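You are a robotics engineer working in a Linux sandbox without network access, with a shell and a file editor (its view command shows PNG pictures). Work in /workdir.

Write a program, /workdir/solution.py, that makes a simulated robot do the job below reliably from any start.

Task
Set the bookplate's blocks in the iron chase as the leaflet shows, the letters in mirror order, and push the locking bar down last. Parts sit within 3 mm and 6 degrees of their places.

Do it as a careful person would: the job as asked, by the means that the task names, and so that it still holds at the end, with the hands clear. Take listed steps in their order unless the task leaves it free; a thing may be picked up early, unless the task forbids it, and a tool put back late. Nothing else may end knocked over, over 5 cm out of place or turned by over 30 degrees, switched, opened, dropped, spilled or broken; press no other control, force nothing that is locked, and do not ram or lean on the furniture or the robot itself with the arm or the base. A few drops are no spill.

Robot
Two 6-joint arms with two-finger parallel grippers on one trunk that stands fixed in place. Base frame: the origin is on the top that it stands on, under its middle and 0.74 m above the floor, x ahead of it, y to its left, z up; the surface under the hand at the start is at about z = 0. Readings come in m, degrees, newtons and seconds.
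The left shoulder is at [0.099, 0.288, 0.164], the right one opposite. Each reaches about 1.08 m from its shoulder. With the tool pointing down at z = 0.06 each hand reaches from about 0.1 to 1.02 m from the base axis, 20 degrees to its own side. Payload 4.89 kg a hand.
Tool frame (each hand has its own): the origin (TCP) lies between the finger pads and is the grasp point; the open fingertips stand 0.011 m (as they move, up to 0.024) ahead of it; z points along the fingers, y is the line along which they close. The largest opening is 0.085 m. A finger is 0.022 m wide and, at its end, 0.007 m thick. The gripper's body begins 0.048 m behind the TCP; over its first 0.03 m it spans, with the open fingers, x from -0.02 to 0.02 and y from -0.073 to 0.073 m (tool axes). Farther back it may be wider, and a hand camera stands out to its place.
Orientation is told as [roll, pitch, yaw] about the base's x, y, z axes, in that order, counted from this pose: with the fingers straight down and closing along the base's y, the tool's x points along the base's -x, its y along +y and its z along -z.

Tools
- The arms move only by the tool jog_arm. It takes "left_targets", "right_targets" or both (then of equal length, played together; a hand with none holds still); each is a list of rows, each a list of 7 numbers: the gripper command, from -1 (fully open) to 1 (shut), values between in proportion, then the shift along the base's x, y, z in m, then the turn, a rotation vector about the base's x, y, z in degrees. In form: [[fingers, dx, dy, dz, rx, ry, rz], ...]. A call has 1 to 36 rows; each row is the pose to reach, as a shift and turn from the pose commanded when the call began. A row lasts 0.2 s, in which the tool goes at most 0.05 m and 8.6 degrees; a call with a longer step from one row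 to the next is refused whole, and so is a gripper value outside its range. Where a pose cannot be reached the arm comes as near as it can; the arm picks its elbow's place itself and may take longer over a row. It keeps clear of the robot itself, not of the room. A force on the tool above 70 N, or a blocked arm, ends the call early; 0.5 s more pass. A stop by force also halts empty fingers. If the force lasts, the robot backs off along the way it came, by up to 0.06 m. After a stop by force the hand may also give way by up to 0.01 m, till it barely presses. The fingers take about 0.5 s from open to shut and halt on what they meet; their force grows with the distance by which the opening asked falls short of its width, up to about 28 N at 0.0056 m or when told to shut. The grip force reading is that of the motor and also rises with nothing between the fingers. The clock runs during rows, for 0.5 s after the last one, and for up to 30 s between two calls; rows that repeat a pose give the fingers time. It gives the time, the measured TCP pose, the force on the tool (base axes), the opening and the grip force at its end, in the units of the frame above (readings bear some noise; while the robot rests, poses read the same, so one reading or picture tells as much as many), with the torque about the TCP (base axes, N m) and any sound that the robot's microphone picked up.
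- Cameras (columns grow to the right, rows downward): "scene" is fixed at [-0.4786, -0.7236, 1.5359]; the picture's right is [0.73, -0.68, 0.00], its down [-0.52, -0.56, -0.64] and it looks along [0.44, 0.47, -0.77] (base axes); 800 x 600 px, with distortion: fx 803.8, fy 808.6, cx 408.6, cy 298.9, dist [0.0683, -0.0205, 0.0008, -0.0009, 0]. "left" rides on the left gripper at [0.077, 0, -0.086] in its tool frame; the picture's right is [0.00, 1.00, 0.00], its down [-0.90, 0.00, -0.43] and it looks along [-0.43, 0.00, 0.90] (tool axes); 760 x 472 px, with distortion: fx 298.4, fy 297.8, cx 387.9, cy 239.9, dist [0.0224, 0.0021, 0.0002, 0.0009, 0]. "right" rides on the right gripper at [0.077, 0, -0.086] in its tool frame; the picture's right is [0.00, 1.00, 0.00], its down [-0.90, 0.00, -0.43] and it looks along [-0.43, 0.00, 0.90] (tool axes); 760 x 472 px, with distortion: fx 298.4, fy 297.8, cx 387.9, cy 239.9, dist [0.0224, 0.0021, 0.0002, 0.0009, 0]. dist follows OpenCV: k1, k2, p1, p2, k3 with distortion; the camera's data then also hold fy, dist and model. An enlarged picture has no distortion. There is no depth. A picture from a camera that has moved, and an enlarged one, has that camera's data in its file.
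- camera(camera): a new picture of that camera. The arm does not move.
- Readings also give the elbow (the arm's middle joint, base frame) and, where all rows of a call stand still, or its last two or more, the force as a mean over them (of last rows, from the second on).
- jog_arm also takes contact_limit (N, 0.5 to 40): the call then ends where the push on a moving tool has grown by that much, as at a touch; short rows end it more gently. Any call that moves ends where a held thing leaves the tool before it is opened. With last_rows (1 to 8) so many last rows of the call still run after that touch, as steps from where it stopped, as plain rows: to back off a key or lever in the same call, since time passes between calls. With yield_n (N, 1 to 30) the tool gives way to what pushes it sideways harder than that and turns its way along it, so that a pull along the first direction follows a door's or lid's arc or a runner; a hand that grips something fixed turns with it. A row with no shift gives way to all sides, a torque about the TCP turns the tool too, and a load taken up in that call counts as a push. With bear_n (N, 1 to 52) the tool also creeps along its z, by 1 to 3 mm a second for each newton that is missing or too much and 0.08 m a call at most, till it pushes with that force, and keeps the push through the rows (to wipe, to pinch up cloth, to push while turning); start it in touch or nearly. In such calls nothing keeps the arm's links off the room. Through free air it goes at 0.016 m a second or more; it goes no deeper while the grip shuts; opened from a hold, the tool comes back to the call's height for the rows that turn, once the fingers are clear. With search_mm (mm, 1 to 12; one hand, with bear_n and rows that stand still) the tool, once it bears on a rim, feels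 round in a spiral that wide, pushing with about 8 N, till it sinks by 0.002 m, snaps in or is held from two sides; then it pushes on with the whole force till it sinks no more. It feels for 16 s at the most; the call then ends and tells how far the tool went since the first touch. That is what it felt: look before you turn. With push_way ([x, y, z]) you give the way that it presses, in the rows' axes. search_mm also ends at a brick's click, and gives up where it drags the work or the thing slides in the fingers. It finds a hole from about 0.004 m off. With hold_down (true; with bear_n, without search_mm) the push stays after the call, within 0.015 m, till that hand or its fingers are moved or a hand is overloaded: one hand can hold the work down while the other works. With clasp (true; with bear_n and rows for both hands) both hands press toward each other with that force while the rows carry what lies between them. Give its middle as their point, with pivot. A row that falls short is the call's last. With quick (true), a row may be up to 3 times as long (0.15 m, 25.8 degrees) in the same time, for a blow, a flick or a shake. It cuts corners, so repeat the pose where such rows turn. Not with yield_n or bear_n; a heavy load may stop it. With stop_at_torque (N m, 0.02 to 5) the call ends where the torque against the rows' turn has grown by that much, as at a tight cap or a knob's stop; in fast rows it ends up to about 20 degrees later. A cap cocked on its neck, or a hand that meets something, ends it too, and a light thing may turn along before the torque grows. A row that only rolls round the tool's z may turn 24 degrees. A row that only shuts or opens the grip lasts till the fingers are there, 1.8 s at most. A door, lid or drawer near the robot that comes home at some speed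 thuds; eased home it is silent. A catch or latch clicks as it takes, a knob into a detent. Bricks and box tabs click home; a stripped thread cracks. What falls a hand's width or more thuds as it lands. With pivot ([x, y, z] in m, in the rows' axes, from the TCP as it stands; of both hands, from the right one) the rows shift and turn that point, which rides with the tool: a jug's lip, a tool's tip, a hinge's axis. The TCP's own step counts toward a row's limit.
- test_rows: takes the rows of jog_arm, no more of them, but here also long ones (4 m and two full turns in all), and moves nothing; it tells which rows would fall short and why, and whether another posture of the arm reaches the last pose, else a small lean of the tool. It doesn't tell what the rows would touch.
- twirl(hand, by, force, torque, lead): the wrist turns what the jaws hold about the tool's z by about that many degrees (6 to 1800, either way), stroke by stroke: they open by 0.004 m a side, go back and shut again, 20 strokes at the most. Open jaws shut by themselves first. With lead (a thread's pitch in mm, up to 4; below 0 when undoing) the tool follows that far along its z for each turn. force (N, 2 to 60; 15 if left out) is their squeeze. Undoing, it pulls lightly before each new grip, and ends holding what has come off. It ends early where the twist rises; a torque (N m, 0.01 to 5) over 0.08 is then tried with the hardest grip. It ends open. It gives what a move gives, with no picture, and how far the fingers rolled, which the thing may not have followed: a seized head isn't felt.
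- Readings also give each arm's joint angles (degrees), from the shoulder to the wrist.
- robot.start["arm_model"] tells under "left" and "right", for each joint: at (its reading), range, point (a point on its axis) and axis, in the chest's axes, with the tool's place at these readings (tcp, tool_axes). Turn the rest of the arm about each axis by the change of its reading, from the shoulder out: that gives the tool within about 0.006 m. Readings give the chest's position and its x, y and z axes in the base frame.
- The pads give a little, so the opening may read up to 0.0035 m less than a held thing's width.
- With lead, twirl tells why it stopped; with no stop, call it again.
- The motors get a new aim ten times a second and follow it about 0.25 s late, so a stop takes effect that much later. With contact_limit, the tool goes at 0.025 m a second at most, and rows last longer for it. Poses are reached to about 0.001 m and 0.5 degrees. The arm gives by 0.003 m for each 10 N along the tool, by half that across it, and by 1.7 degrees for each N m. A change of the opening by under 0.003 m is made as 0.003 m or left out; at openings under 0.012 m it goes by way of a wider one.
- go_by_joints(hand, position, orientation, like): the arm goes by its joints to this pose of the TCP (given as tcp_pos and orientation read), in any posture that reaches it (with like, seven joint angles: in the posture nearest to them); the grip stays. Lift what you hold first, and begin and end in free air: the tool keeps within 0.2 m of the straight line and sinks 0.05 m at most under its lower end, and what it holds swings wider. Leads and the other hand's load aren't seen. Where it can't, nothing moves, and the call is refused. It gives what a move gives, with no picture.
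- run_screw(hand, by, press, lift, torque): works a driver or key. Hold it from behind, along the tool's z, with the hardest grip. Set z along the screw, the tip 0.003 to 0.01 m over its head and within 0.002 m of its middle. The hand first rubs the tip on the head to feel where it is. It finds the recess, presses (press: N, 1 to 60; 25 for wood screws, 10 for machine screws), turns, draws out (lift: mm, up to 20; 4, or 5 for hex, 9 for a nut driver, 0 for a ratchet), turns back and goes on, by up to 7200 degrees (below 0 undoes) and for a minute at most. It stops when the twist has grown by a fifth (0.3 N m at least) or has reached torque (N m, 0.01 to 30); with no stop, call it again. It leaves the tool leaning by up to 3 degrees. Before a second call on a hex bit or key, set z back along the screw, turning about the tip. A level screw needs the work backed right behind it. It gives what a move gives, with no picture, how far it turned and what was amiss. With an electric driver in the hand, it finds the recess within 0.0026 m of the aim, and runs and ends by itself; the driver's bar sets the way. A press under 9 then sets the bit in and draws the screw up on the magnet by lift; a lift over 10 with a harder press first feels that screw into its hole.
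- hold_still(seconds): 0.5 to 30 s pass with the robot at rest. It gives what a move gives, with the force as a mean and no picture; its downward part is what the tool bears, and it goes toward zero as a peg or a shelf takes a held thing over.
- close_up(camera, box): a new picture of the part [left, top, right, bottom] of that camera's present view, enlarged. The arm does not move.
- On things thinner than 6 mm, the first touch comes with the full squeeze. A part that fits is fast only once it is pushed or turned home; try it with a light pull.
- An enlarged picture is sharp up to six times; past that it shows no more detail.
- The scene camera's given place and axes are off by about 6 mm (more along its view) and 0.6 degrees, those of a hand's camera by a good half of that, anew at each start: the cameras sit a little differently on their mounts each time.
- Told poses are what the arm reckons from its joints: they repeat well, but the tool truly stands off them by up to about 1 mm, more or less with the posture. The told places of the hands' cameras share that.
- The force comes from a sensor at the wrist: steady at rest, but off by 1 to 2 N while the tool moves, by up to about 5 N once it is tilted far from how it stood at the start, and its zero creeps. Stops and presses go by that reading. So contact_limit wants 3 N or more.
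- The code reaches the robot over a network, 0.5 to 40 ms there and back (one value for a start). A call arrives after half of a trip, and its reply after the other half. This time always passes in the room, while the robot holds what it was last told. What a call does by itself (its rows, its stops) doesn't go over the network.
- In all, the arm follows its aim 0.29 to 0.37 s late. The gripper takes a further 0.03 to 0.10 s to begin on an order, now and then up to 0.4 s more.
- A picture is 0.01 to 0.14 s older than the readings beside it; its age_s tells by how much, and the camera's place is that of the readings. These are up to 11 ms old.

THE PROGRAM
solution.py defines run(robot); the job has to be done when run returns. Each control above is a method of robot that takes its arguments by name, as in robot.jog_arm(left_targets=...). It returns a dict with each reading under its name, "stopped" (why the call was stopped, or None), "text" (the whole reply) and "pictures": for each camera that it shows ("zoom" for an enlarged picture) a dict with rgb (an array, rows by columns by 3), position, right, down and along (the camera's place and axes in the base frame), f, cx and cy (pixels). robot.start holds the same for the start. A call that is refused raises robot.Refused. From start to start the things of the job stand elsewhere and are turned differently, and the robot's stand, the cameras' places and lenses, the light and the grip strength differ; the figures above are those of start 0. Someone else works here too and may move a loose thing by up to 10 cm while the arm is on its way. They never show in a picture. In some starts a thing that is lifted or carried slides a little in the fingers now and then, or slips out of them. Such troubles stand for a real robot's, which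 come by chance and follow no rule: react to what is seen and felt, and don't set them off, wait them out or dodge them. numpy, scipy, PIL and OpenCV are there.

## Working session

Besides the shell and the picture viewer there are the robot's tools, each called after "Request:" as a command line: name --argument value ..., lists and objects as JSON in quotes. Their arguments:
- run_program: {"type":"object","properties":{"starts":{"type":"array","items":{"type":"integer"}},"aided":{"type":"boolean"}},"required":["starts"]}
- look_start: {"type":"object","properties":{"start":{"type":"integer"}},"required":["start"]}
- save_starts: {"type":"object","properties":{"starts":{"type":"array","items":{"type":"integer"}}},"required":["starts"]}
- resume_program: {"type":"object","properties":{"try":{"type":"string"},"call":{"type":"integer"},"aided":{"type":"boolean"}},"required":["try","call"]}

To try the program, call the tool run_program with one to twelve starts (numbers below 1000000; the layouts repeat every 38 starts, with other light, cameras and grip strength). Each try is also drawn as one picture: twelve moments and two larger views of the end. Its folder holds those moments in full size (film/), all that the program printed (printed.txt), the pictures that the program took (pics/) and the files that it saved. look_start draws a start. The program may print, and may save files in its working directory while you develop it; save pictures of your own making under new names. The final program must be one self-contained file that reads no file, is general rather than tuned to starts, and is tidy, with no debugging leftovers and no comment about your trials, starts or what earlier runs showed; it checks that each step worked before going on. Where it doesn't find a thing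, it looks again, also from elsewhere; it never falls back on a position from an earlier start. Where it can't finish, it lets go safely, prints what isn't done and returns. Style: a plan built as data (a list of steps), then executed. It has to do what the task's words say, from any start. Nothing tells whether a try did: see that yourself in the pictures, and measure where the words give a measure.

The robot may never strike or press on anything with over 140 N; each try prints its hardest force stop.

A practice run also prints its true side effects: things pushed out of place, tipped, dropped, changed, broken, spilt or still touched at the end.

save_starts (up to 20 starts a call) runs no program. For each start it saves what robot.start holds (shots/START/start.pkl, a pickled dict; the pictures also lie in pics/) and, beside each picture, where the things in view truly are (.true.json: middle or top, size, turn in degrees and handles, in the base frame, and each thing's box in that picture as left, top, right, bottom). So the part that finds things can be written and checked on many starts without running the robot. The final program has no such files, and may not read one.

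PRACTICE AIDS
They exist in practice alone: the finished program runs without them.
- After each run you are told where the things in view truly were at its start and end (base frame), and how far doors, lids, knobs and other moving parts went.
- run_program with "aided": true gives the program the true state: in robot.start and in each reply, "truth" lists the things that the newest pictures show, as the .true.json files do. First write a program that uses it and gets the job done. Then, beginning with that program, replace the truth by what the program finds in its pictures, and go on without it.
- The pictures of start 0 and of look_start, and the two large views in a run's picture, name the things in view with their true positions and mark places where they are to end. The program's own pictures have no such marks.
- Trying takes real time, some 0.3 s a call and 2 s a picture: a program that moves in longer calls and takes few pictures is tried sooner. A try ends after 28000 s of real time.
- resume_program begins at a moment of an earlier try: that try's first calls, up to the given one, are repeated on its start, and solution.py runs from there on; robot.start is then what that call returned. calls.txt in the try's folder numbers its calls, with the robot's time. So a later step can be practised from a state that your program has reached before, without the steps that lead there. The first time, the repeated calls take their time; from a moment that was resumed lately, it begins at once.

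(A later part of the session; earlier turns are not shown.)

```bash
cd /workdir && cat src/g_room.py src/h_bench.py
```

```text
# ----------------------------------------------------------------------------------------------
# The table and what stands on it
# ----------------------------------------------------------------------------------------------

@dataclass
class Solid:
    """A box that the hand has to keep clear of."""
    pose: Pose
    half: np.ndarray

    @staticmethod
    def spanning(pose, *ranges):
        ranges = np.array(ranges, float)
        return Solid(pose @ Pose(ranges.mean(axis=1)), (ranges[:, 1] - ranges[:, 0]) / 2)

    @property
    def corners(self):
        return self.pose(self.half * [[i, j, k] for i in (-1, 1) for j in (-1, 1) for k in (-1, 1)])

    def distance(self, points):
        beyond = np.abs(self.pose.inv()(points)) - self.half
        return np.linalg.norm(np.maximum(beyond, 0), axis=-1) + np.minimum(beyond.max(axis=-1), 0)

    def covers(self, points):
        return np.all(np.abs(self.pose.inv()(points))[..., :2] < self.half[:2], axis=-1)


def solids_of(part):
    x, y, z = part.block.half
    solids = [Solid(part.pose, part.block.half)]
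    for crest in part.block.crests:
        points = np.concatenate(crest.loops)
        solids.append(Solid.spanning(part.pose, *zip(points.min(axis=0), points.max(axis=0)),
                                     (z + crest.low, z + crest.high)))
    return solids


class Chase:
    """The iron chase. Its x runs to the right and its y to the head, with the label at the foot."""

    OUTER = np.array([95.0, 76.6]) * MM
    INNER = np.array([79.0, 60.5]) * MM
    FLOOR, RIM = 6 * MM, 17 * MM
    CHAMFER = np.array([1.1, 2.4]) * MM
    LABEL = at_height(rectangle(22, 5.15) + [0, -68.65], 17.3) * MM
    spacing = 4 * MM

    @classmethod
    def edges(cls, eye):
        """The label's outline, and the outer rims that stand out against the felt."""
        edges = Edges.between(cls.LABEL, np.roll(cls.LABEL, -1, axis=0), [-Y, X, Y, -X], WARM,
                              cls.spacing, 1 * MM)
        for out in (X, -X, Y, -Y):
            half = np.abs(out[:2]) @ cls.OUTER
            if eye @ out < half - 2 * MM:
                away, up = max([(half - cls.CHAMFER[0], cls.RIM), (half, cls.RIM - cls.CHAMFER[1])],
                               key=lambda rim: (rim[0] - eye @ out) / (eye[2] - rim[1]))
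                middle, along = out * away + Z * up, np.cross(Z, out) * 0.073
                edges += Edges.between(middle - along, middle + along, out, GREY, cls.spacing)
        return edges

    @classmethod
    def label(cls, pose):
        return Solid.spanning(pose, (-0.025, 0.025), (-0.076, -0.061), (cls.RIM, cls.RIM))

    @classmethod
    def solids(cls, pose):
        """The floor, then the four walls."""
        (x, y), (i, j), up = cls.OUTER, cls.INNER, (-0.02, cls.RIM)
        return [Solid.spanning(pose, *ranges) for ranges in (
            ((-x, x), (-y, y), (-0.02, cls.FLOOR)), ((-x, -i), (-y, y), up), ((i, x), (-y, y), up),
            ((-x, x), (-y, -j), up), ((-x, x), (j, y), up))]


def calibrate(arm, chase, views):
    """Finds the chase and the error of the camera's mount together. Returns the chase's pose."""
    for reach in np.array([8, 6, 4, 3, 2, 1, 1]) * MM:
        matches = [m for m in (match_edges(view, Chase, chase, reach) for view in views) if m]
        before = arm.mount_error

        def misses(step):
            arm.mount_error, moved = before.nudged(step[6:]), chase.nudged(step[:6])
            return np.concatenate([m.misses(moved) for m in matches])

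        def prior(step):
            moved, error = chase.nudged(step[:6]), before.nudged(step[6:])
            return np.r_[moved.p[2] / 0.0005, moved.R[2, :2] / 0.001, error.p / 0.005,
                         rotvec(error.R) / 0.01]

        step = solve_step(misses, np.concatenate([m.weights for m in matches]), 12, prior,
                          max(1.0, 0.6 * reach * views[0].scale(chase.p)))
        arm.mount_error, chase = before.nudged(step[6:]), chase.nudged(step[:6])
    return chase


class Chart:
    """The table from above, laid together from wide views."""

    PITCH = 2.5 * MM
    LOW = np.array([-0.02, -0.62])
    CELLS = np.stack(np.meshgrid(np.arange(280), np.arange(496)), -1) * PITCH + LOW
    FELT, IRON, WOOD, CLOTH, INK = range(5)

    def __init__(self, views):
        self.views = views

    @functools.lru_cache(maxsize=8)
    def laid(self, view, height):
        """The layers of one view, from 0 to 1, and the cells that it shows."""
        light, warm, _, wood, felt = tones(view.rgb)
        cloth = ramp(warm, -0.09, -0.14)
        iron = 1 - np.max([felt, wood, cloth], axis=0)
        layers = [felt, iron, wood, cloth, iron * ramp(light, 270, 210)]
        points = np.dstack([self.CELLS, np.full(self.CELLS.shape[:2], height)])
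        seen = view.sees(points, 1)
        at = np.float32(view.project(points))
        laid = np.dstack([cv2.remap(cv2.blur(layer, (3, 3)), at, None, cv2.INTER_LINEAR)
                          for layer in np.float32(layers)])
        return laid * seen[..., None], seen

    @functools.lru_cache(maxsize=4)
    def merged(self, height):
        """The mean of the views, from -1 to 1; 0 where nothing was seen."""
        laid, seen = map(sum, zip(*(self.laid(view, height) for view in self.views)))
        return np.float32((2 * laid - seen[..., None]) / np.maximum(seen, 1)[..., None])

    def cells(self, points):
        return (np.asarray(points)[..., :2] - self.LOW) / self.PITCH

    def locate(self, areas, yaws, height, allowed):
        """The best place for a pattern of (layer, weight, outline) areas, and how well it fits."""
        layers = self.merged(height)
        half = int(max(np.linalg.norm(outline, axis=1).max() for *_, outline in areas) / self.PITCH) + 1
        layers = np.pad(layers, ((half, half), (half, half), (0, 0)))
        best = (-1.0, None)
        for yaw in yaws:
            pattern = np.zeros((4, 2 * half + 1, 2 * half + 1), np.float32)
            for layer, weight, outline in areas:
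                fill(pattern[layer], [outline @ turn(Z, yaw)[:2, :2].T / self.PITCH + half], weight)
            scores = sum(cv2.matchTemplate(layers[:, :, k], pattern[k], cv2.TM_CCORR)
                         for k in {layer for layer, *_ in areas}) / np.abs(pattern).sum()
            cell = np.unravel_index(np.where(allowed, scores, -1).argmax(), allowed.shape)
            if scores[cell] > best[0]:
                best = (scores[cell], Pose([*self.CELLS[cell], 0], turn(Z, yaw)))
        return best

    def chase(self):
        areas = [(self.FELT, 1.5, rectangle(*Chase.OUTER + 8 * MM)), (self.FELT, -1, rectangle(*Chase.OUTER)),
                 (self.FELT, 0, rectangle(*Chase.INNER)), (self.IRON, 1, rectangle(*Chase.OUTER)),
                 (self.IRON, 0, rectangle(*Chase.INNER)), (self.IRON, 0, Chase.LABEL[:, :2]),
                 (self.WOOD, 8, Chase.LABEL[:, :2])]
        anywhere = np.ones(self.CELLS.shape[:2], bool)
        yaw = self.locate(areas, range(0, 360, 6), Chase.RIM, anywhere)[1].yaw
        return self.locate(areas, yaw + np.arange(-4, 5), Chase.RIM, anywhere)

    def board(self, half, allowed):
        areas = [(self.FELT, 2, rectangle(*half + 8 * MM)), (self.FELT, -1, rectangle(*half)),
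                 (self.WOOD, 3, rectangle(*half)), (self.WOOD, 0, rectangle(*half - 4 * MM)),
                 (self.FELT, -0.2, rectangle(*half - 15 * MM))]
        score, pose = self.locate(areas, np.arange(-12, 12.1, 1.5), BOARD_HEIGHT, allowed)
        return score, Solid.spanning(pose, (-half[0], half[0]), (-half[1], half[1]), (-0.02, BOARD_HEIGHT))

    def leaflet(self):
        """The sloping front of the leaflet, which stands at the far side of the work."""
        areas = [(self.FELT, 1, rectangle(0.02, 0.25)), (self.FELT, -1, rectangle(0.01, 0.21) + [0.01, 0])]
        score, pose = self.locate(areas, np.arange(-20, 20.1, 2), 0.0, self.CELLS[..., 0] > 0.38)
        slope = pose @ Pose(R=turn(Y, -63))
        return score, Solid.spanning(slope, (0, 0.3), (-0.215, 0.215), (-0.2, 0))

    def cloths(self):
        mask = np.uint8(self.merged(0.025)[:, :, self.CLOTH] > 0)
        mask = cv2.morphologyEx(mask, cv2.MORPH_CLOSE, disc(7))
        solids = []
        for outline in cv2.findContours(mask, cv2.RETR_EXTERNAL, cv2.CHAIN_APPROX_SIMPLE)[0]:
            if cv2.contourArea(outline) * self.PITCH ** 2 > 0.003:
                middle, size, yaw = cv2.minAreaRect(outline)
                pose = Pose([*np.array(middle) * self.PITCH + self.LOW, 0], turn(Z, yaw))
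                solids.append(Solid(pose, np.r_[np.array(size) * self.PITCH / 2, 0.06]))
        return solids

    def blobs(self, explained, boards):
        """Middle, radius and area of each patch of wood that no solid or board's rim explains."""
        height, wood = 0.016, np.zeros(self.CELLS.shape[:2], np.uint8)
        rims = np.zeros_like(wood)
        for board in boards:
            cv2.polylines(rims, [cv2.convexHull(np.int32(np.round(self.cells(board.corners))))], True, 1, 9)
        for view in self.views:
            laid, eye = self.laid(view, height)[0], view.pose.p
            mask = np.uint8(laid[:, :, self.WOOD] > 0.4)
            mask = cv2.dilate(mask, disc(1)) & (laid[:, :, self.WOOD] + laid[:, :, self.INK] > 0.5)
            for solid in explained:
                rays = solid.corners - eye
                shade = self.cells(eye + rays * (height - eye[2]) / np.minimum(rays[:, 2:], -0.05))
                hull = np.int32(np.round(cv2.convexHull(np.float32(shade))))
                cv2.fillPoly(mask, [hull], 0)
                cv2.polylines(mask, [hull], True, 0, 2)
            mask = cv2.morphologyEx(mask, cv2.MORPH_CLOSE, disc(2))
            thick, thicker = (cv2.morphologyEx(mask, cv2.MORPH_OPEN, np.ones((n, n), np.uint8)) for n in (3, 5))
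            wood |= np.where(rims, thicker, thick)
        blobs = []
        for outline in cv2.findContours(wood, cv2.RETR_EXTERNAL, cv2.CHAIN_APPROX_NONE)[0]:
            middle, radius = cv2.minEnclosingCircle(outline)
            area = cv2.contourArea(outline) * self.PITCH ** 2
            spot = np.r_[np.array(middle) * self.PITCH + self.LOW, height]
            if area > 120 * MM ** 2 and radius * self.PITCH < 0.13 and WORK_AREA.covers(spot):
                blobs.append((spot, radius * self.PITCH, area))
        return sorted(blobs, key=lambda blob: -blob[2])


def disc(radius):
    return cv2.getStructuringElement(cv2.MORPH_ELLIPSE, (2 * radius + 1,) * 2)


WORK_AREA = Solid.spanning(Pose(), (-0.02, 0.6), (-0.56, 0.56), (0, 0.03))
WINDOW = Solid.spanning(Pose(), (0.68, 2), (-2, 2), (0, 2))
BOARD_HEIGHT = 8 * MM
BOARDS = {1: np.array([0.12, 0.10]), -1: np.array([0.13, 0.10])}  # half sizes, left and right


# ----------------------------------------------------------------------------------------------
# The bench: what is known about it, moving over it, and looking at it
# ----------------------------------------------------------------------------------------------

NO_BALLS = np.zeros((0, 4))
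MAST = np.array([[0, 0, z, 0.05] for z in np.arange(0.03, 0.9, 0.06)])
FAMILIES = [["strip", "bar"], ["fern", "flower"], ["E", "X", "space", "L", "I", "B", "R", "S"]]
FAMILY_COUNTS = [2, 3, 9]
# Wide views as (target, eye), told for the left arm; the later ones are for looking again.
SURVEYS = [[((0.39, 0.25, 0), (0.33, 0.25, 0.42)), ((0.22, 0.22, 0), (0.30, 0.20, 0.40))],
           [((0.36, 0.14, 0), (0.28, 0.08, 0.40)), ((0.18, 0.32, 0), (0.38, 0.40, 0.40))],
           [((0.34, 0.36, 0), (0.38, 0.44, 0.44)), ((0.16, 0.16, 0), (0.26, 0.04, 0.42))]]


def family_of(block):
    return next(k for k, names in enumerate(FAMILIES) if block.name in names)


def block_balls(block, pose):
    """Points all over a block, as balls."""
    axes = [np.linspace(-half, half, 2 + int(half / (8 * MM))) for half in block.half]
    points = pose(np.stack(np.meshgrid(*axes), -1).reshape(-1, 3))
    return np.c_[points, np.zeros(len(points))]


class Bench:
    """The two arms and the things round them."""

    def __init__(self, robot):
        self.arms = [Arm(robot, "left"), Arm(robot, "right")]
        self.parked = set()
        self.chase = None
        self.boards, self.cloths = [], []
        self.leaflet = Solid.spanning(Pose(), (0.44, 0.8), (-0.36, 0.36), (0, 0.28))  # until it is seen
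        self.loose = []   # parts that lie about
        self.placed = {}  # parts that are set, by their steps
        self.surveys = 0

    @property
    def parts(self):
        return self.loose + list(self.placed.values())

    def other(self, arm):
        return self.arms[arm is self.arms[0]]

    def arms_for(self, point):
        """Both arms, the nearer one first."""
        return sorted(self.arms, key=lambda arm: np.linalg.norm(arm.chain.base - point))

    # -- room to move ---------------------------------------------------------------------------

    def solids(self, but=None):
        parts = [solid for part in self.parts if part is not but for solid in solids_of(part)]
        chase = Chase.solids(self.chase) if self.chase else []
        return [WINDOW, self.leaflet] + self.cloths + self.boards + chase + parts

    @staticmethod
    def room(balls, solids):
        """The least distance of the balls from the table and from the solids."""
        return min([np.min(balls[:, 2] - balls[:, 3])]
                   + [np.min(solid.distance(balls[:, :3]) - balls[:, 3]) for solid in solids])

    def robot_balls(self, arm, q):
        """What stands near the table of the robot itself, with one arm at q and the other parked."""
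        other = self.other(arm)
        return np.r_[MAST, arm.chain.balls(q)[0], other.chain.balls(self.parking(other))[0]]

    def elbow_room(self, arm, balls, q):
        """The least distance of the balls from the robot itself."""
        robot = self.robot_balls(arm, q)
        return np.min(cdist(balls[:, :3], robot[:, :3]) - balls[:, 3:] - robot[:, 3])

    def free(self, arm, poses, angles, gap, solids, margin, load=NO_BALLS):
        """Whether the hand, its load and the arm are clear of everything at all the poses."""
        hand = np.r_[gripper_balls(gap), CAMERA_BALLS, load]
        balls = [carried(pose, hand) for pose in poses]
        if self.room(np.concatenate(balls), solids) < margin:
            return False
        if self.room(np.concatenate([arm.chain.balls(q)[1] for q in angles]), solids) < 5 * MM:
            return False
        return all(self.elbow_room(arm, hand, q) > 3 * MM for hand, q in zip(balls, angles))

    def route(self, arm, goal, load):
        """The lowest clear way, in three legs: up, across and down. None if there is none."""
        start, q_goal, solids = arm.pose, arm.chain.solve(goal), self.solids() + [WORK_AREA]
        if q_goal is None:
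            return None
        gap = FULL_OPENING * (1 - arm.fingers) / 2 if not len(load) else arm.gap
        lowest = min(start.p[2], goal.p[2])
        for level in [lowest] + [z for z in (0.06, 0.075, 0.09, 0.11, 0.15, 0.2, 0.27, 0.35) if z > lowest]:
            up, down = (pose.shifted(Z * max(0, level - pose.p[2])) for pose in (start, goal))
            q_up, q_down = arm.chain.solve(up, arm.q), arm.chain.solve(down, q_goal)
            if q_up is None or q_down is None:
                continue
            poses, angles = arm.sweep(up, q_up, down, q_down)
            dense = [a.between(b, s) for a, b in zip([up] + poses, poses) for s in (0.33, 0.67, 1)]
            if (self.free(arm, poses, angles, gap, solids, 9 * MM, load) and self.room(np.concatenate(
                    [carried(pose, np.r_[gripper_balls(gap), load]) for pose in dense]), solids) > 8 * MM):
                return [arm.line(start, up)[:None if up.p[2] > start.p[2] else 0], poses,
                        arm.line(down, goal)[:None if down.p[2] > goal.p[2] else 0]]
        return None

    def way_to(self, arm, goal, load=NO_BALLS, beyond=()):
        """A route from where the arm stands that the robot can follow, and on to further poses."""
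        legs = self.route(arm, goal, load)
        return legs if legs and arm.can_follow(sum(legs, []) + list(beyond)) else None

    @staticmethod
    def follow(arm, legs):
        if not legs:
            raise Trouble("there is no clear way")
        for leg in legs:
            arm.play(leg)

    def go(self, arm, goal, load=NO_BALLS):
        self.follow(arm, self.way_to(arm, goal, load))

    @staticmethod
    def resting(arm):
        return Pose([0.42, arm.sign * 0.45, 0.34], TOOL_DOWN)

    @functools.lru_cache
    def parking(self, arm):
        """Joint angles with the arm swung round to the back of its base."""
        q = arm.chain.solve(Pose(arm.chain.base + [0.46, 0, 0.5], TOOL_DOWN))
        q[0] = math.radians(155) * arm.sign * arm.chain.axes[0][2]
        return q

    def swing(self, arm, q):
        self.follow(arm, [arm.sweep(arm.pose, arm.q, arm.chain.forward(q)[0], q)[0]])

    def park(self, arm):
        if arm not in self.parked:
            self.go(arm, self.resting(arm))
            self.swing(arm, self.parking(arm))
            self.parked.add(arm)

    def use(self, arm):
        """Gives one arm the table to itself."""
        self.park(self.other(arm))
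        if arm in self.parked:
            self.parked.remove(arm)
            self.swing(arm, arm.chain.solve(self.resting(arm)))
        return arm

    # -- taking pictures ------------------------------------------------------------------------

    def snap(self, arm, target, span, screens=NO_BALLS):
        return arm.picture(target, span, np.r_[self.robot_balls(arm, arm.q), screens])

    def view_from(self, arm, target, span, options):
        """A picture from the first (eye, yaw) that is in reach and has a clear sight, or None."""
        around = target + np.array([compass(a) for a in range(0, 360, 60)]) * span / 6
        solids, asked = self.solids(), 0
        for eye, yaw in options:
            pose = arm.looking(target, eye, yaw)
            wrist = pose([0, 0, -0.24]) - arm.chain.base
            q = arm.chain.solve(pose) if np.linalg.norm(wrist[:2]) > 0.26 else None
            if (q is None or screened(eye, around, self.robot_balls(arm, q)).any()
                    or not self.free(arm, [pose], [q], FULL_OPENING, solids, 25 * MM)):
                continue
            legs = self.way_to(arm, pose)
            if legs:
                self.follow(arm, legs)
                return self.snap(arm, target, span)
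            asked += 1
            if asked > 6:
                break
        return None

    def view_along(self, arm, target, span, azimuth, slant, views=()):
        """A picture from about one direction, and from a new one as against the views so far."""
        def direction(azimuth, slant):
            return compass(azimuth) * math.sin(math.radians(slant)) + Z * math.cos(math.radians(slant))

        distance = np.clip(1.2 * span + 0.1, 0.23, 0.33)
        now, options = heading(-arm.pose.R[:, 0]), []
        for a in range(0, 360, 20):
            for s in (slant, slant + 10, slant + 20, slant - 10):
                way = direction(azimuth + a, s)
                if all(angle_between(way, view.pose.p - target) > 22 for view in views):
                    options += [(angle_between(way, direction(azimuth, slant)) + abs(spin) / 30,
                                 target + way * distance, now + spin) for spin in (0, 70, -70, 140, -140)]
        options.sort(key=lambda option: option[0])
        return self.view_from(arm, target, span, [option[1:] for option in options])

    def view_pair(self, arm, target, span, azimuth, slant, views=()):
        """The views so far, and two more from opposite sides."""
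        views = list(views)
        near = abs(wrap(heading(arm.pose.p - target) - azimuth)) < 90
        for side in (0, 180) if near else (180, 0):
            views += filter(None, [self.view_along(arm, target, span, azimuth + side, slant, views)])
        return views

    def wide_views(self, arm):
        self.use(arm)
        arm.fingers, views, mirror = -1.0, [], np.array([1, arm.sign, 1])
        for target, eye in SURVEYS[self.surveys % len(SURVEYS)]:
            pose = arm.looking(target * mirror, eye * mirror, 0)
            legs = self.way_to(arm, pose)
            if legs:
                self.follow(arm, legs)
                views.append(self.snap(arm, target * mirror, 0.4))
        return views

    # -- finding things -------------------------------------------------------------------------

    def survey(self):
        """Charts the table: the chase, the boards, the leaflet and the duster."""
        views = []
        for _ in SURVEYS:
            for arm in sorted(self.arms, key=lambda arm: arm in self.parked):
                views += self.wide_views(arm)
            self.surveys += 1
            chart = Chart(views)
            score, chase = chart.chase()
            if score > 0.45:
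                break
        else:
            raise Trouble("the chase is not to be seen")
        score, leaflet = chart.leaflet()
        self.leaflet = leaflet if score > 0.5 else self.leaflet
        boards = [chart.board(half, (chart.CELLS[..., 1] * side > 0.08) & (chart.CELLS[..., 0] < 0.45))
                  for side, half in BOARDS.items()]
        self.boards = [board for score, board in boards if score > 0.4]
        self.cloths = chart.cloths()
        if not self.chase or np.linalg.norm(chase.p - self.chase.p) > 6 * MM or chase.degrees_to(self.chase) > 4:
            self.chase_at(chase)
        return views

    def chase_at(self, pose):
        """Notes a new pose of the chase; what is set in it goes along."""
        for part in self.placed.values():
            part.pose = pose @ self.chase.inv() @ part.pose
        self.chase = pose

    def calibrate(self, arm):
        """Measures the camera's mount on the chase, seen with the wrist turned four ways."""
        self.use(arm)
        views, out = [], heading(self.chase.p - arm.chain.base)
        for spin, height, back in ((-135, 0.30, 0), (-45, 0.22, 0.08), (45, 0.30, 0.12), (135, 0.22, 0)):
            options = [(self.chase.p + Z * (height + up) - compass(out + spin + more) * back, out + spin + more)
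                       for up in (0, 0.05) for more in (0, -20, 20)]
            views += filter(None, [self.view_from(arm, self.chase.p, 0.25, options)])
        if len(views) < 3:
            raise Trouble("the chase can't be seen from enough sides")
        self.chase_at(calibrate(arm, self.chase, views))

    def measure_chase(self, views):
        """Fits the chase to the views. Returns whether it was found near its last place."""
        pose, fit = fit_pose(Chase, self.chase, views, np.array([4, 2.5, 1.5, 1, 0.7]) * MM, FLAT)
        debug('chase', (self.chase.inv() @ pose).p / MM, round(wrap(pose.yaw - self.chase.yaw), 2), 'fit %.2f' % fit)
        if fit > 0.5:
            self.chase_at(Pose([*pose.p[:2], 0], turn(Z, pose.yaw)))
        return fit > 0.5

    def grounds(self, point):
        """The heights at which a part can lie flat about a point."""
        if Chase.solids(self.chase)[0].covers(point):
            return [Chase.FLOOR]
        near = [board for board in self.boards if board.distance(point * [1, 1, 0]) < 25 * MM]
        return [BOARD_HEIGHT] * bool(near) + [0.0]

    def inspect(self, spot, radius, families):
        """Looks closely at a spot. Returns the part of one of the families there, or None."""
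        arm = self.use(self.arms_for(spot)[0])
        arm.fingers = -1.0
        spot = np.array([*spot[:2], 0.016])
        span = max(0.1, 2 * radius + 0.04)
        views = self.view_pair(arm, spot, span, heading(spot - arm.chain.base) + 90, 17)
        known, grounds = self.parts, self.grounds(spot)
        for family in sorted(families) if views else ():
            blocks = [BLOCKS[name] for name in FAMILIES[family]]
            play = np.clip(abs(radius - blocks[0].radius) + 8 * MM, 12 * MM, 28 * MM)
            best, *others = recognise(views, spot, blocks, play, known, grounds)
            if best.likeness < 0.3:
                continue
            doubt = any(o.score > 0.97 * best.score and not o.same_reading(best) for o in others)
            if doubt or not best.upright or np.linalg.norm(best.pose.p[:2] - spot[:2]) > 15 * MM:
                across = best.pose.R[:, 2] if 40 < best.pose.tilt < 140 else np.cross(Z, views[0].pose.p - spot)
                views = self.view_pair(arm, best.pose.p, span, heading(across), 18 if best.upright else 35, views)
                best, *others = recognise(views, best.pose.p, blocks, 8 * MM, known, grounds)
            debug('seen', best.block.name, best.pose.p / MM, 'yaw %.1f tilt %.1f flat %d like %.2f fit %.2f score %.0f' % (best.pose.yaw, best.pose.tilt, best.flat, best.likeness, best.fit, best.score), [(o.block.name, round(o.pose.tilt), round(o.score)) for o in others if not o.same_reading(best)][:1], len(views))
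            if best.likeness > 0.3 and best.fit > 0.2:
                self.loose.append(best)
                return best
        debug('nothing at', spot / MM)
        return None

    def lacking(self):
        """The families of which not all parts are known."""
        counts = np.bincount([family_of(part.block) for part in self.parts], minlength=3)
        return [k for k in range(3) if counts[k] < FAMILY_COUNTS[k]]

    def take_stock(self, views):
        """Drops the parts that the wide views no longer show, and inspects all unexplained wood."""
        def shown(part):
            patches = [Patch(view, part.pose.p, 1.1 * part.block.radius, 1 * MM) for view in views
                       if view.sees(part.corners).all()]
            return not patches or max(patch.likeness(part.block, part.pose) for patch in patches) > 0.2

        self.loose = [part for part in self.loose if shown(part)]
        chart, tried = Chart(views), []
        while self.lacking():
            explained = [self.leaflet, Chase.label(self.chase)] + self.cloths + [
                solid for part in self.parts for solid in solids_of(part)]
            blobs = [blob for blob in chart.blobs(explained, self.boards)
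                     if all(np.linalg.norm(blob[0] - spot) > 8 * MM for spot in tried)]
            if not blobs:
                break
            at_hand = [blob for blob in blobs if self.arms_for(blob[0])[0] not in self.parked and blob[2] > 300 * MM ** 2]
            spot, radius, _ = (at_hand or blobs)[0]
            tried.append(spot)
            self.inspect(spot, radius, self.lacking())
```

```bash
cd /workdir && cat src/i_plan.py src/j_grips.py src/k_handle.py
```

```text
# ----------------------------------------------------------------------------------------------
# The plan
# ----------------------------------------------------------------------------------------------

@dataclass(eq=False)
class Step:
    """Set one block at (u, v) in the chase; u runs to the right and v to the head."""
    block: Block
    u: float
    v: float
    way: str  # "slide" up to its neighbour, "close" a row, lay the "strip", or "lock" with the bar

    @property
    def place(self):
        return Pose([self.u, self.v, Chase.FLOOR + self.block.half[2]])


def make_plan(rows):
    """The steps for rows of blocks, from the head to the foot and from right to left."""
    plan, head = [], Chase.INNER[1] - 0.1 * MM
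    for names in rows:
        right = Chase.INNER[0] - 0.2 * MM
        for count, name in enumerate(names, 1):
            block = BLOCKS[name]
            way = {"strip": "strip", "bar": "lock"}.get(name, "close" if count == len(names) else "slide")
            plan.append(Step(block, right - block.half[0], head - block.half[1], way))
            right -= 2 * block.half[0] + 0.05 * MM
        head -= 2 * block.half[1] + 0.1 * MM
    return plan


PLAN = make_plan([["flower", "fern", "flower"],
                  ["strip"],
                  ["E", "X", "space", "L", "I", "B", "R", "I", "S"],
                  ["bar"]])


# ----------------------------------------------------------------------------------------------
# Grips
# ----------------------------------------------------------------------------------------------

KNOB = np.array([0, 0, 27 * MM])  # the middle of the head of the bar's knob
KNOB_WIDTH = 16 * MM


@dataclass
class Grip:
    """Where the tool stands in a block's frame, and how wide the block is there."""
    tool: Pose
    width: float
    askew: bool = False  # across corners, so the block may turn as the fingers shut

    @staticmethod
    def at(tips, closing, pointing, width, askew=False):
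        axes = np.array([np.cross(closing, pointing), closing, pointing]).T
        return Grip(Pose(tips - pointing * tip_lead(width), axes), width, askew)

    def holds_at(self, gap):
        return (8 * MM if self.askew else self.width - 4 * MM) < gap < self.width + 2 * MM


@dataclass
class Transfer:
    """A way to lift a part and lay it down with its direction `up` on top."""
    cost: float
    grip: Grip
    up: np.ndarray
    tilt: np.ndarray  # a rest of the turn, left for its weight to finish


def leaning(up, toward, degrees):
    """The direction in which the fingers point when the hand leans to one side."""
    return -up * math.cos(math.radians(degrees)) - toward * math.sin(math.radians(degrees))


def pad_sink(degrees):
    """How far a corner of a leaning fingertip lies under its middle."""
    return PAD_HALF_WIDTH * math.sin(math.radians(abs(degrees)))


def setting_grips(block):
    """Grips with which the fingers stay clear of the walls and of what is set already."""
    x, y, z = block.half
    if block.name == "bar":
        return [Grip.at(KNOB - Z * 5 * MM, closing, -Z, KNOB_WIDTH) for closing in (X, -X)]
    depth = {0: 9 * MM, 1: 8 * MM, 2: 5.5 * MM}[family_of(block)]
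    aside = min(0, x - 1.5 * MM - PAD_HALF_WIDTH)
    return [Grip.at(np.array([aside, 0, z - depth]), closing, -Z, 2 * y) for closing in (Y, -Y)]


def shifts(part):
    """Transfers that leave a part on the face that it lies on."""
    block, up = part.block, part.up
    relief = Z * (block.top - block.half[2]) / 2 * bool(block.rims)
    half = block.half + relief
    for axis, skew, lean, lift in itertools.product(
            [axis for axis in np.eye(3) if not axis @ up], (0, 17, -17, 34, -34),
            (0, 15, -15, 30, -30, 45, -45), (0, 5 * MM)):
        closing = turn(up, skew) @ axis
        side, width = np.cross(up, closing), 2 * np.abs(closing) @ half
        pointing = leaning(up, side, lean)
        tips = relief * (1 - np.abs(up)) + up * (
            lift + max(-5 * MM, 3 * MM + pad_sink(lean) - np.abs(up) @ block.half))
        holds = []
        if width < 0.07 and not (skew and block.radius > 0.05):
            slides = {"strip": (0, 25, -25, 50, -50), "bar": (25, -25, 50, -50)}.get(block.name, (0,))
            holds += [(abs(slide) / 3 + abs(skew), tips + side * slide * MM, width, bool(skew))
                      for slide in slides]
        if block.name == "bar" and part.upright and not lift:
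            holds.append((0, KNOB + pointing * 5 * MM, KNOB_WIDTH, False))
        for cost, tips, width, askew in holds:
            cost += abs(lean) / 2 + lift / MM + width / MM / 10 + 10 * (closing @ relief != 0)
            for sense in (1, -1):
                yield Transfer(cost, Grip.at(tips, closing * sense, pointing, width, askew), up, np.eye(3))


def rightings(part):
    """Transfers that give a fallen part a quarter turn toward standing upright."""
    block, up = part.block, part.up
    by_knob = block.name == "bar"
    for axis in (X, Y) if not part.upright else ():
        width = KNOB_WIDTH if by_knob else 2 * axis @ block.half
        if axis @ up or width > 0.07 or by_knob and (axis[1] or up[2]):
            continue
        side = np.cross(up, axis)
        goals = [Z] if block.crests and not up[2] else [side, -side]
        for goal, lean, rest, lift, sense in itertools.product(
                goals, (0, 15, 30, 42, 57), (0, 9, 17), (0, 5 * MM), (1, -1)):
            tips = up * (lift + max(-5 * MM, 3 * MM + pad_sink(lean) - np.abs(up) @ block.half))
            tips += KNOB if by_knob else goal * max(
                0, 4 * MM + pad_sink(90 - lean - rest) - np.abs(goal) @ block.half)
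            yield Transfer(abs(lean - 25) / 2 + rest + lift / MM,
                           Grip.at(tips, axis * sense, leaning(up, goal, lean), width), goal,
                           turn(np.cross(up, goal), rest))


# ----------------------------------------------------------------------------------------------
# Lifting parts and laying them down
# ----------------------------------------------------------------------------------------------

HOVER = 35 * MM


@dataclass
class Hold:
    """A block in a hand. seat is its pose in the tool's frame."""
    arm: Arm
    block: Block
    grip: Grip
    seat: Pose

    @property
    def pose(self):
        return self.arm.pose @ self.seat

    @property
    def load(self):
        return block_balls(self.block, self.seat)


class Handler(Bench):
    """Finds parts, lifts them and lays them down."""

    def __init__(self, robot):
        super().__init__(robot)
        self.hold = None

    def find(self, block):
        """The part that is the block, or a fallen one that may turn out to be it."""
        family = family_of(block)
        for _ in range(4):
            for part in [part for part in self.loose if not part.score]:
                self.loose.remove(part)
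                self.inspect(part.pose.p, part.block.radius, [family_of(part.block)])
            matches = [part for part in self.loose if part.block is block
                       or not part.upright and family_of(part.block) == family]
            if matches:
                return min(matches, key=lambda part: (part.snags, not part.upright, part.block is not block))
            if family not in self.lacking():
                self.loose = [part for part in self.loose if family_of(part.block) != family]
            self.take_stock(self.survey())
        raise Trouble(f"the {block.name} block is not to be found")

    # -- picking up -----------------------------------------------------------------------------

    def approach(self, arm, tool, width, solids):
        """An opening with which the fingers can come down to a grip, and the joint angles there."""
        if (np.linalg.norm((tool([0, 0, -0.24]) - arm.chain.base)[:2]) < 0.22
                or self.room(carried(tool, np.r_[gripper_balls(width), CAMERA_BALLS]), solids) < 1.5 * MM):
            return None, None
        q, poses = arm.chain.solve(tool), [tool.shifted(Z * up) for up in (0, 10 * MM, 20 * MM)]
        for opening in width + np.array([18, 12, 8]) * MM if q is not None else ():
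            if opening < FULL_OPENING and self.free(arm, poses, [q] * 3, opening, solids, 2 * MM):
                return opening, q
        return None, None

    def way_down(self, arm, tool, opening):
        self.use(arm)
        arm.fingers = 1 - 2 * opening / FULL_OPENING
        return self.way_to(arm, tool.shifted(Z * HOVER), beyond=[tool])

    def confirm(self, arm, part):
        """Looks from just above whether a part still lies as it did."""
        vertical = np.abs(part.up) > 0.5
        leeway = np.r_[np.where(vertical, 0.5 * MM, 5 * MM), np.where(vertical, 10, 1)]
        view = self.snap(arm, part.pose.p, 2.8 * part.block.radius)
        seen = fitted(part.block, part.pose, [view], leeway=leeway)
        off = part.pose.inv() @ seen.pose
        debug('hover', part.block.name, off.p / MM, np.degrees(rotvec(off.R)), 'fit %.2f like %.2f/%.2f' % (seen.fit, seen.likeness, part.likeness))
        if (seen.likeness < 0.5 * part.likeness or seen.fit < 0.15
                or np.linalg.norm((seen.pose.p - part.pose.p)[:2]) > 4 * MM):
            keep('hover_' + part.block.name, view, part.block, seen.pose)
            raise Trouble(f"the {part.block.name} block no longer lies where it did")

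    def pick(self, arm, part, grip, legs):
        tool = part.pose @ grip.tool
        self.follow(arm, legs)
        self.loose.remove(part)
        self.confirm(arm, part)
        if arm.feel(tool, 3 * MM, limit=5):
            raise Trouble(f"the fingers met something on their way to the {part.block.name} block")
        arm.open_to(0)
        debug('gripped', part.block.name, 'gap %.1f of %.1f' % (arm.gap / MM, grip.width / MM), arm.force)
        if not grip.holds_at(arm.gap):
            raise Trouble(f"the fingers missed the {part.block.name} block")
        self.hold = Hold(arm, part.block, grip, grip.tool.inv())
        arm.move(arm.pose.shifted(Z * 20 * MM), 10 * MM)

    # -- laying down ----------------------------------------------------------------------------

    def let_go(self, by):
        arm, self.hold = self.hold.arm, None
        arm.open_to(arm.gap + by)
        arm.move(arm.pose.shifted(Z * HOVER), 15 * MM)

    def clearings(self, near, solids):
        """Free places on the table and on the boards, as (x, y, height), the best first."""
        spots = np.stack(np.meshgrid(np.arange(0.14, 0.47, 0.02), np.arange(-0.5, 0.51, 0.02), [0.0]),
                         -1).reshape(-1, 3)
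        edge = np.full(len(spots), 1.0)
        for board in self.boards:
            spots[board.covers(spots), 2] = BOARD_HEIGHT
            beyond = np.abs(board.pose.inv()(spots))[:, :2] - board.half[:2]
            edge = np.minimum(edge, np.abs(beyond.max(axis=1)))
        things = [solid for solid in solids if all(solid is not board for board in self.boards)]
        space = np.min([solid.distance(spots + Z * 5 * MM) for solid in things], axis=0)
        reach = np.min([np.linalg.norm(spots - arm.chain.base, axis=1) for arm in self.arms], axis=0)
        good = (edge > 25 * MM) & (space > 36 * MM) & (reach > 0.2) & (self.leaflet.distance(spots) > 0.08)
        cost = (np.linalg.norm(spots - near, axis=1) - 6 * np.minimum(space, 0.07)
                - 3 * np.minimum(edge, 0.04) + 0.2 * (reach < 0.29))
        return spots[good][np.argsort(cost[good])]

    def handy(self, part, solids):
        """Whether a part that lay so could be taken up for its next move."""
        grips = setting_grips(part.block) if part.upright else [
            way.grip for way in rightings(part) if 15 < way.cost < 17 or way.cost < 3]
        return any(self.approach(arm, part.pose @ grip.tool, grip.width, solids)[0]
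                   for arm in self.arms for grip in grips)

    def landings(self, arm, block, transfer, start, solids):
        """Poses on free places in which a block can be let go."""
        grip, axes = transfer.grip, turning(transfer.up, Z) @ transfer.tilt
        lying = Pose(-Z * (block.corners @ axes[2]).min(), axes)
        hand = np.r_[gripper_balls(grip.width + 16 * MM), gripper_balls(grip.width), CAMERA_BALLS]
        if self.room(carried(lying @ grip.tool, hand), []) < 2 * MM:
            return
        footprint = lying(block_balls(block, Pose())[:, :3]) * [1, 1, 0]
        halo = footprint + np.sign(footprint) * 10 * MM + Z * 3 * MM
        now = heading((start.R @ (axes @ grip.tool.R).T)[:, 0])
        for spot in self.clearings(start.p * [1, 1, 0], solids)[:160:2]:
            for spin in (0, 45, -45, 90, -90, 135, -135, 180):
                place = Pose(spot, turn(Z, now + spin))
                pose, tool = place @ lying, place @ lying @ grip.tool
                if (np.linalg.norm((tool([0, 0, -0.24]) - arm.chain.base)[:2]) < 0.27
                        or spot[2] > 0 and not any(board.covers(place(footprint * 0.8)).all() for board in self.boards)
                        or self.room(np.c_[place(halo), np.zeros(len(halo))], solids) < 2.5 * MM
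                        or self.room(carried(tool, hand), solids) < 2 * MM):
                    continue
                q = arm.chain.solve(tool)
                if (q is not None and self.free(arm, [tool], [q], grip.width, solids, 2 * MM)
                        and self.handy(Part(block, Pose(pose.p, pose.R @ transfer.tilt.T)), solids)):
                    yield pose

    def put_down(self, transfer):
        """Lays the held block on a free place."""
        arm, block = self.hold.arm, self.hold.block
        for pose in itertools.islice(self.landings(arm, block, transfer, arm.pose, self.solids()), 20):
            tool = pose @ transfer.grip.tool
            legs = self.way_to(arm, tool.shifted(Z * 20 * MM), self.hold.load, beyond=[tool])
            if legs:
                self.follow(arm, legs)
                touched = arm.feel(tool.shifted(-Z * 8 * MM), 1.5 * MM)
                debug('put down', block.name, pose.p / MM, touched, (arm.pose.p - tool.p) / MM)
                self.let_go(16 * MM)
                self.loose.append(Part(block, Pose(pose.p, pose.R @ transfer.tilt.T)))
                return
        raise Trouble("there is no free place to lay a block on")

    def restage(self, part):
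        """Stands a part up, or moves it to where it is easier to take. Returns whether it did."""
        solids = self.solids(but=part)
        for kind in (rightings, shifts):
            options = {arm: [] for arm in self.arms_for(part.pose.p)}
            for transfer, (rank, arm) in itertools.product(kind(part), enumerate(options)):
                tool = part.pose @ transfer.grip.tool
                opening, q = self.approach(arm, tool, transfer.grip.width, solids)
                if opening:
                    tight = max(0, 45 - self.elbow_room(arm, carried(tool, gripper_balls(opening)), q) / MM)
                    cost = transfer.cost + 3 * tight + 15 * rank - (opening - transfer.grip.width) / MM
                    options[arm].append((cost, transfer, tool, opening))
            for arm in sorted(options, key=lambda arm: min([math.inf] + [way[0] for way in options[arm]])):
                for _, transfer, tool, opening in sorted(options[arm], key=lambda way: way[0])[:30]:
                    if next(self.landings(arm, part.block, transfer, tool, solids), None):
                        legs = self.way_down(arm, tool, opening)
                        if legs:
                            debug('restage', kind.__name__, part.block.name, arm.side, 'lean %.0f' % angle_between(tool.R[:, 2], -Z), transfer.up, 'left %.0f' % angle_between(transfer.tilt @ transfer.up, transfer.up), 'askew', transfer.grip.askew)
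                            self.pick(arm, part, transfer.grip, legs)
                            self.put_down(transfer)
                            return True
        return False

    def make_handy(self, part):
        """Restages a part, or else a neighbour that may be in the fingers' way."""
        near = sorted(self.loose, key=lambda other: np.linalg.norm(other.pose.p - part.pose.p))
        for other in near[:3]:
            if (np.linalg.norm(other.pose.p - part.pose.p) < part.block.radius + other.block.radius + 0.05
                    and self.restage(other)):
                return
        part.snags += 1
        raise Trouble(f"the {part.block.name} block can't be gripped where it lies")

    def clear_hands(self):
        """Lays down what is held, and raises the hand."""
        for arm in [arm for arm in self.arms if arm not in self.parked]:
            if self.hold and self.hold.grip.holds_at(arm.gap):
                arm.move(arm.pose.shifted(Z * max(0.01, 0.04 - arm.pose(self.hold.load[:, :3])[:, 2].min())), 10 * MM)
                up = Part(self.hold.block, self.hold.pose).up
                self.put_down(Transfer(0, Grip(self.hold.seat.inv(), arm.gap), up, np.eye(3)))
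            else:
                if arm.fingers > 0.99 and arm.gap > 3 * MM:
                    arm.open_to(arm.gap + 8 * MM)
                arm.move(arm.pose.shifted(Z * max(0.0, 0.09 - arm.pose.p[2])), 15 * MM)
        self.hold = None
```

```bash
cd /workdir && cat src/l_job.py; cat build.sh
```

```text
# ----------------------------------------------------------------------------------------------
# The job
# ----------------------------------------------------------------------------------------------

class Compositor(Handler):
    """Carries out the plan. Offsets from a block's place are in mm, along the chase's axes."""

    def prepare(self):
        for arm in self.arms:
            arm.move(arm.pose.shifted(Z * max(0.01, 0.34 - arm.pose.p[2])))
            arm.move(arm.pose.shifted(X * min(0.0, 0.55 - arm.pose.p[0])))
        views = self.survey()
        for arm in sorted(self.arms, key=lambda arm: arm in self.parked):
            self.calibrate(arm)
        self.take_stock(views)

    # -- bringing a block to the chase ----------------------------------------------------------

    def fetch(self, part, step):
        """Picks a part up in the way that its setting needs. Returns whether that was possible."""
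        block, solids = part.block, self.solids(but=part)
        if block is not step.block or not part.upright or not part.flat and block.colour == BROWN:
            return False
        poses = [part.pose @ Pose(R=turn(Z, half)) for half in ((0, 180) if block.two_way else (0,))]
        for arm in self.arms_for(part.pose.p):
            ways = []
            for grip in setting_grips(block):
                there = self.chase @ step.place @ grip.tool
                q_there = self.approach(arm, there.shifted(Z * 20 * MM), grip.width, [self.leaflet])[1]
                if q_there is None or abs(q_there[5]) > math.radians(168):
                    continue
                for pose in poses:
                    opening, q = self.approach(arm, pose @ grip.tool, grip.width, solids)
                    if opening:
                        ways.append((abs(q_there[5] - q[5]) - opening / MM / 5, grip, pose, opening))
            for _, grip, pose, opening in sorted(ways, key=lambda way: way[0]):
                legs = self.way_down(arm, pose @ grip.tool, opening)
                if legs:
                    part.pose = pose
                    self.pick(arm, part, grip, legs)
                    return True
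        return False

    def tool_for(self, step, u=0.0, v=0.0, up=0.0, dip=0.0):
        """The tool pose with the held block off its place, its right end dipped by some degrees."""
        off = Pose(np.array([u, v, up]) * MM, turn(Y, dip))
        return self.chase @ step.place @ off @ self.hold.seat.inv()

    def offset(self, step):
        return (self.chase @ step.place).inv()(self.hold.pose.p) / MM

    def carry_over(self, step):
        """Brings the held block near its place, where no other wood shows behind it."""
        hold = self.hold
        wood = [solid for part in self.parts for solid in solids_of(part)] + self.boards + [Chase.label(self.chase)]
        outline = hold.seat(block_balls(hold.block, Pose())[:, :3] * (1 + 3 * MM / hold.block.half))
        outline = outline[outline[:, 0] > -25 * MM]

        def clutter(tool):
            eye = tool(CAMERA.p)
            rays = tool(outline) - eye
            behind = np.array([eye + rays * (z - eye[2]) / rays[:, 2:] for z in (0.004, 0.012, 0.018, 0.025)])
            return np.mean(np.min([solid.distance(behind) for solid in wood], axis=(0, 1)) < 2 * MM)

        offsets = [(-5, -4)] if hold.block.rims else itertools.product(range(-65, 26, 15), range(-64, 0, 10))
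        tools = [(300 * clutter(self.tool_for(step, u, v, 34)) + math.hypot(u, v), self.tool_for(step, u, v, 34))
                 for u, v in offsets]
        for _, tool in sorted(tools, key=lambda option: option[0])[:12]:
            legs = self.way_to(hold.arm, tool, hold.load, beyond=[self.tool_for(step)])
            if legs:
                return self.follow(hold.arm, legs)
        raise Trouble("there is no clear way to the chase")

    def check_hold(self):
        """Measures how the block sits in the fingers."""
        hold, block = self.hold, self.hold.block
        far_end = carried(hold.arm.pose, np.array([[-75, 0, -5, 50]]) * MM)
        view = self.snap(hold.arm, hold.pose.p, 2.6 * block.radius, far_end)
        closing, upward = np.abs(hold.seat.R[1]) > 0.7, np.array([False, False, True])

        def measured(sag, tilt):
            leeway = np.r_[np.where(closing, 0.5 * MM, np.where(upward, sag, 4 * MM)),
                           np.where(closing, tilt, np.where(upward, 3 if block.name == "bar" else 0.7, 0.02))]
            pose = fit_pose(block, hold.pose, [view], np.array([3, 2.5, 2]) * MM, leeway)[0]
            return fitted(block, pose, [view], leeway=leeway)

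        firm, slid = measured(0.05 * MM, 0.05), measured(4 * MM, 10)
        seen = slid if block.rims or slid.fit > firm.fit + 0.25 else firm
        for tag, each in (('firm', firm), ('slid', slid)):
            off = hold.pose.inv() @ each.pose
            if each is seen or not block.rims: debug('in hand', tag, '*' * (each is seen), block.name, off.p / MM, np.degrees(rotvec(off.R)), 'fit %.2f like %.2f' % (each.fit, each.likeness))
        keep('hand_' + block.name, view, block, seen.pose)
        if (seen.fit < 0.4 or seen.likeness < 0.3 or np.linalg.norm(seen.pose.p - hold.pose.p) > 6 * MM
                or seen.pose.degrees_to(hold.pose) > 8):
            raise Trouble(f"the {block.name} block has slid in the fingers")
        hold.seat = hold.arm.pose.inv() @ seen.pose

    # -- setting it -----------------------------------------------------------------------------

    def bump(self, step, way, back, beyond=6):
        """Moves the held block along one of the chase's axes until it touches, and a little back."""
        arm, along = self.hold.arm, self.chase.R @ way
        for _ in range(2):
            touched = arm.feel(arm.pose.shifted(along * (beyond - self.offset(step) @ way) * MM))
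            debug('  bump', way, touched, self.offset(step), arm.force)
            if not touched:
                raise Trouble(f"the {step.block.name} block met nothing at its place")
            if self.offset(step) @ way > -2.5:
                break
        if back:
            arm.move(arm.pose.shifted(-along * back * MM))

    def lower(self, step, up, pace=2 * MM):
        """Lowers the held block to a height over the chase's floor."""
        arm = self.hold.arm
        if arm.feel(arm.pose.shifted(Z * (up - self.offset(step)[2]) * MM), pace):
            debug('  blocked', self.offset(step), arm.force)
            if self.offset(step)[2] > 6:
                raise Trouble(f"something is in the way of the {step.block.name} block")
            arm.move(arm.pose.shifted(Z * 1.5 * MM))

    def slide_in(self, step):
        """Sets a block against its right neighbour and the row before it."""
        self.hold.arm.move(self.tool_for(step, -5, -4, 28))
        if step.way == "close":
            self.lower(step, 15)
            self.bump(step, X, back=0.6)
            self.lower(step, 3, 1 * MM)
        else:
            self.lower(step, 3)
            self.bump(step, X, back=0.15)
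        self.bump(step, Y, back=0.15)
        self.bump(step, -Z, back=0)
        self.let_go(8 * MM)

    def dip_in(self, step, v, dip, shy):
        """Brings a full-length part in: right end first and up to the wall, then level."""
        arm, drop = self.hold.arm, step.block.half[0] / MM * math.radians(dip)
        if arm.feel(self.tool_for(step, -shy, v, 14 + drop, dip), 3 * MM):
            raise Trouble(f"something is in the way of the {step.block.name} block")
        self.lower(step, 5.5 + drop, 1 * MM)
        self.bump(step, X, back=0.4, beyond=shy)
        u, v, up = self.offset(step)
        blocked = arm.play([self.tool_for(step, u + 0.02 * dip * share, v, up - drop * share, dip * (1 - share))
                            for share in np.linspace(0, 1, 12)], contact_limit=4)
        debug('  levelled', blocked, self.offset(step), arm.force)

    def lay_strip(self, step):
        """Lays the strip in with room for the fingers, then pushes it up to the ornaments."""
        arm = self.hold.arm
        arm.move(self.tool_for(step, -8, -15, 28))
        self.dip_in(step, -15, dip=6, shy=8)
        self.lower(step, 3, 1 * MM)
        self.bump(step, -Z, back=0)
        self.let_go(8 * MM)
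        arm.fingers, ahead = -0.8, self.chase.R[:, 1]
        tips = step.place.p - Y * (step.block.half[1] + PAD_HALF_WIDTH) - Z * 3.5 * MM
        for closing in (X, -X):
            tool = self.chase @ Grip.at(tips, closing, -Z, 0.9 * FULL_OPENING).tool
            behind = tool.shifted(-ahead * 22 * MM)
            legs = self.way_to(arm, behind.shifted(Z * 32 * MM), beyond=[behind, tool])
            if legs:
                self.follow(arm, legs)
                if arm.feel(behind, 2 * MM):
                    raise Trouble("the fingers can't get behind the strip")
                arm.feel(tool.shifted(-ahead * 3 * MM), 1.5 * MM)
                touched = arm.feel(tool.shifted(ahead * 4 * MM))
                debug('  pushed', touched, (self.chase.R.T @ (arm.pose.p - tool.p)) / MM, arm.force)
                arm.move(arm.pose.shifted(-ahead * 3 * MM))
                arm.move(arm.pose.shifted(Z * HOVER))
                return

    def lock(self, step):
        """Brings the bar in along the letters and pushes it down by its knob."""
        arm = self.hold.arm
        arm.move(self.tool_for(step, 0, -5, 28))
        self.lower(step, 14)
        self.bump(step, Y, back=0.4)
        self.dip_in(step, self.offset(step)[1], dip=3, shy=4)
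        self.bump(step, -Z, back=0)
        self.let_go(16 * MM)
        arm.open_to(0)
        for limit in (4, 10, 20, 40):
            touched = arm.feel(arm.pose.shifted(-Z * (30 if limit == 4 else 14) * MM), 0.85 * MM, limit)
            debug('  press', limit, touched, 'tip z %.1f' % ((arm.pose.p[2] - tip_lead(0)) / MM), arm.force)
        arm.move(arm.pose.shifted(Z * HOVER))

    def insert(self, step):
        self.carry_over(step)
        if not self.measure_chase([self.snap(self.hold.arm, self.chase.p, 0.5)]):
            raise Trouble("the chase is no longer where it was")
        self.check_hold()
        {"strip": self.lay_strip, "lock": self.lock}.get(step.way, self.slide_in)(step)
        self.placed[step] = Part(step.block, self.chase @ step.place)

    # -- checking -------------------------------------------------------------------------------

    def sits(self, step, views, leeway):
        """Whether a block shows at its place, within leeway (mm)."""
        face = step.block.face
        place = self.chase @ step.place.shifted(Z * (step.block.half[2] - face.half[2]))
        if step.block.rims:
            seen = fitted(face, place, views)
        else:
            patches = [Patch(view, place.p, 1.1 * face.radius, face.radius / 100) for view in views]
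            poses = [place.nudged([u, v, 0, 0, 0, 0]) for u in np.arange(-3, 4) * MM for v in np.arange(-3, 4) * MM]
            likeness, pose = max(((np.mean([patch.likeness(face, pose) for patch in patches]), pose)
                                  for pose in poses), key=lambda option: option[0])
            seen = Part(face, pose, likeness=likeness, fit=1)
        off = place.inv() @ seen.pose
        good = (seen.likeness > 0.3 and seen.fit > 0.3 and np.linalg.norm(off.p[:2]) < leeway * MM
                and abs(off.p[2]) < (leeway + 1) * MM and seen.pose.degrees_to(place) < 2 * leeway)
        if not good or step is list(self.placed)[-1] or len(self.placed) == 14:
            debug('  proof', good, step.block.name, off.p / MM, np.degrees(rotvec(off.R)), 'fit %.2f like %.2f' % (seen.fit, seen.likeness))
        return good

    def proofread(self, arm):
        """Looks at what is set. From the first block that is out of place on, all count as loose."""
        arm.fingers, suspects, views = -1.0, list(self.placed), []
        for azimuth in (0, 90):
            views = self.view_pair(arm, self.chase.p + Z * 0.02, 0.22, self.chase.yaw + azimuth, 14, views)
            if not views or not self.measure_chase(views):
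                raise Trouble("the chase is no longer where it was")
            keep('proof', views[-1])
            suspects = [step for step in suspects if not self.sits(step, views[-2:], 3 + 2 * bool(azimuth))]
            if not suspects:
                return
        for step in PLAN[PLAN.index(suspects[0]):]:
            self.placed.pop(step, None)
        raise Trouble(f"the {suspects[0].block.name} block is not in its place")

    # -- the steps in their order ---------------------------------------------------------------

    def advance(self, step):
        """Sets the step's block, or does one move that brings that nearer."""
        part = self.find(step.block)
        floor = Chase.solids(self.chase)[0]
        strays = [other for other in self.loose if other is not part and floor.covers(other.corners).any()]
        if strays:
            self.make_handy(strays[0])
        elif self.fetch(part, step):
            arm = self.hold.arm
            self.insert(step)
            self.proofread(arm)
        else:
            self.make_handy(part)

    def carry_out(self, plan):
        """Works until all steps are done, or until one has used up its attempts."""
        attempts, upset = collections.Counter(), False
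        while todo := [step for step in plan if step not in self.placed]:
            attempts[todo[0]] += 1
            if attempts[todo[0]] > 9:
                return
            try:
                if upset:
                    self.clear_hands()
                    self.take_stock(self.survey())
                upset = False
                self.advance(todo[0])
            except Trouble as trouble:
                print(f"Trying again: {trouble}")
                upset = True


def run(robot):
    compositor = Compositor(robot)
    try:
        compositor.prepare()
        compositor.carry_out(PLAN)
    except Trouble as trouble:
        print(f"Stopped: {trouble}")
    compositor.clear_hands()
    for arm in compositor.arms:
        compositor.park(arm)
    todo = [step.block.name for step in PLAN if step not in compositor.placed]
    print("Not set: " + ", ".join(todo) if todo else "All blocks are set and the bar is locked.")
#!/bin/bash
cd /workdir/src; cat a_base.py b_arm.py d_fit.py e_shapes.py f_find.py g_room.py h_bench.py i_plan.py j_grips.py k_handle.py l_job.py x_debug.py $@ > ../solution.py; cd ..; python3 -c "import solution"
```

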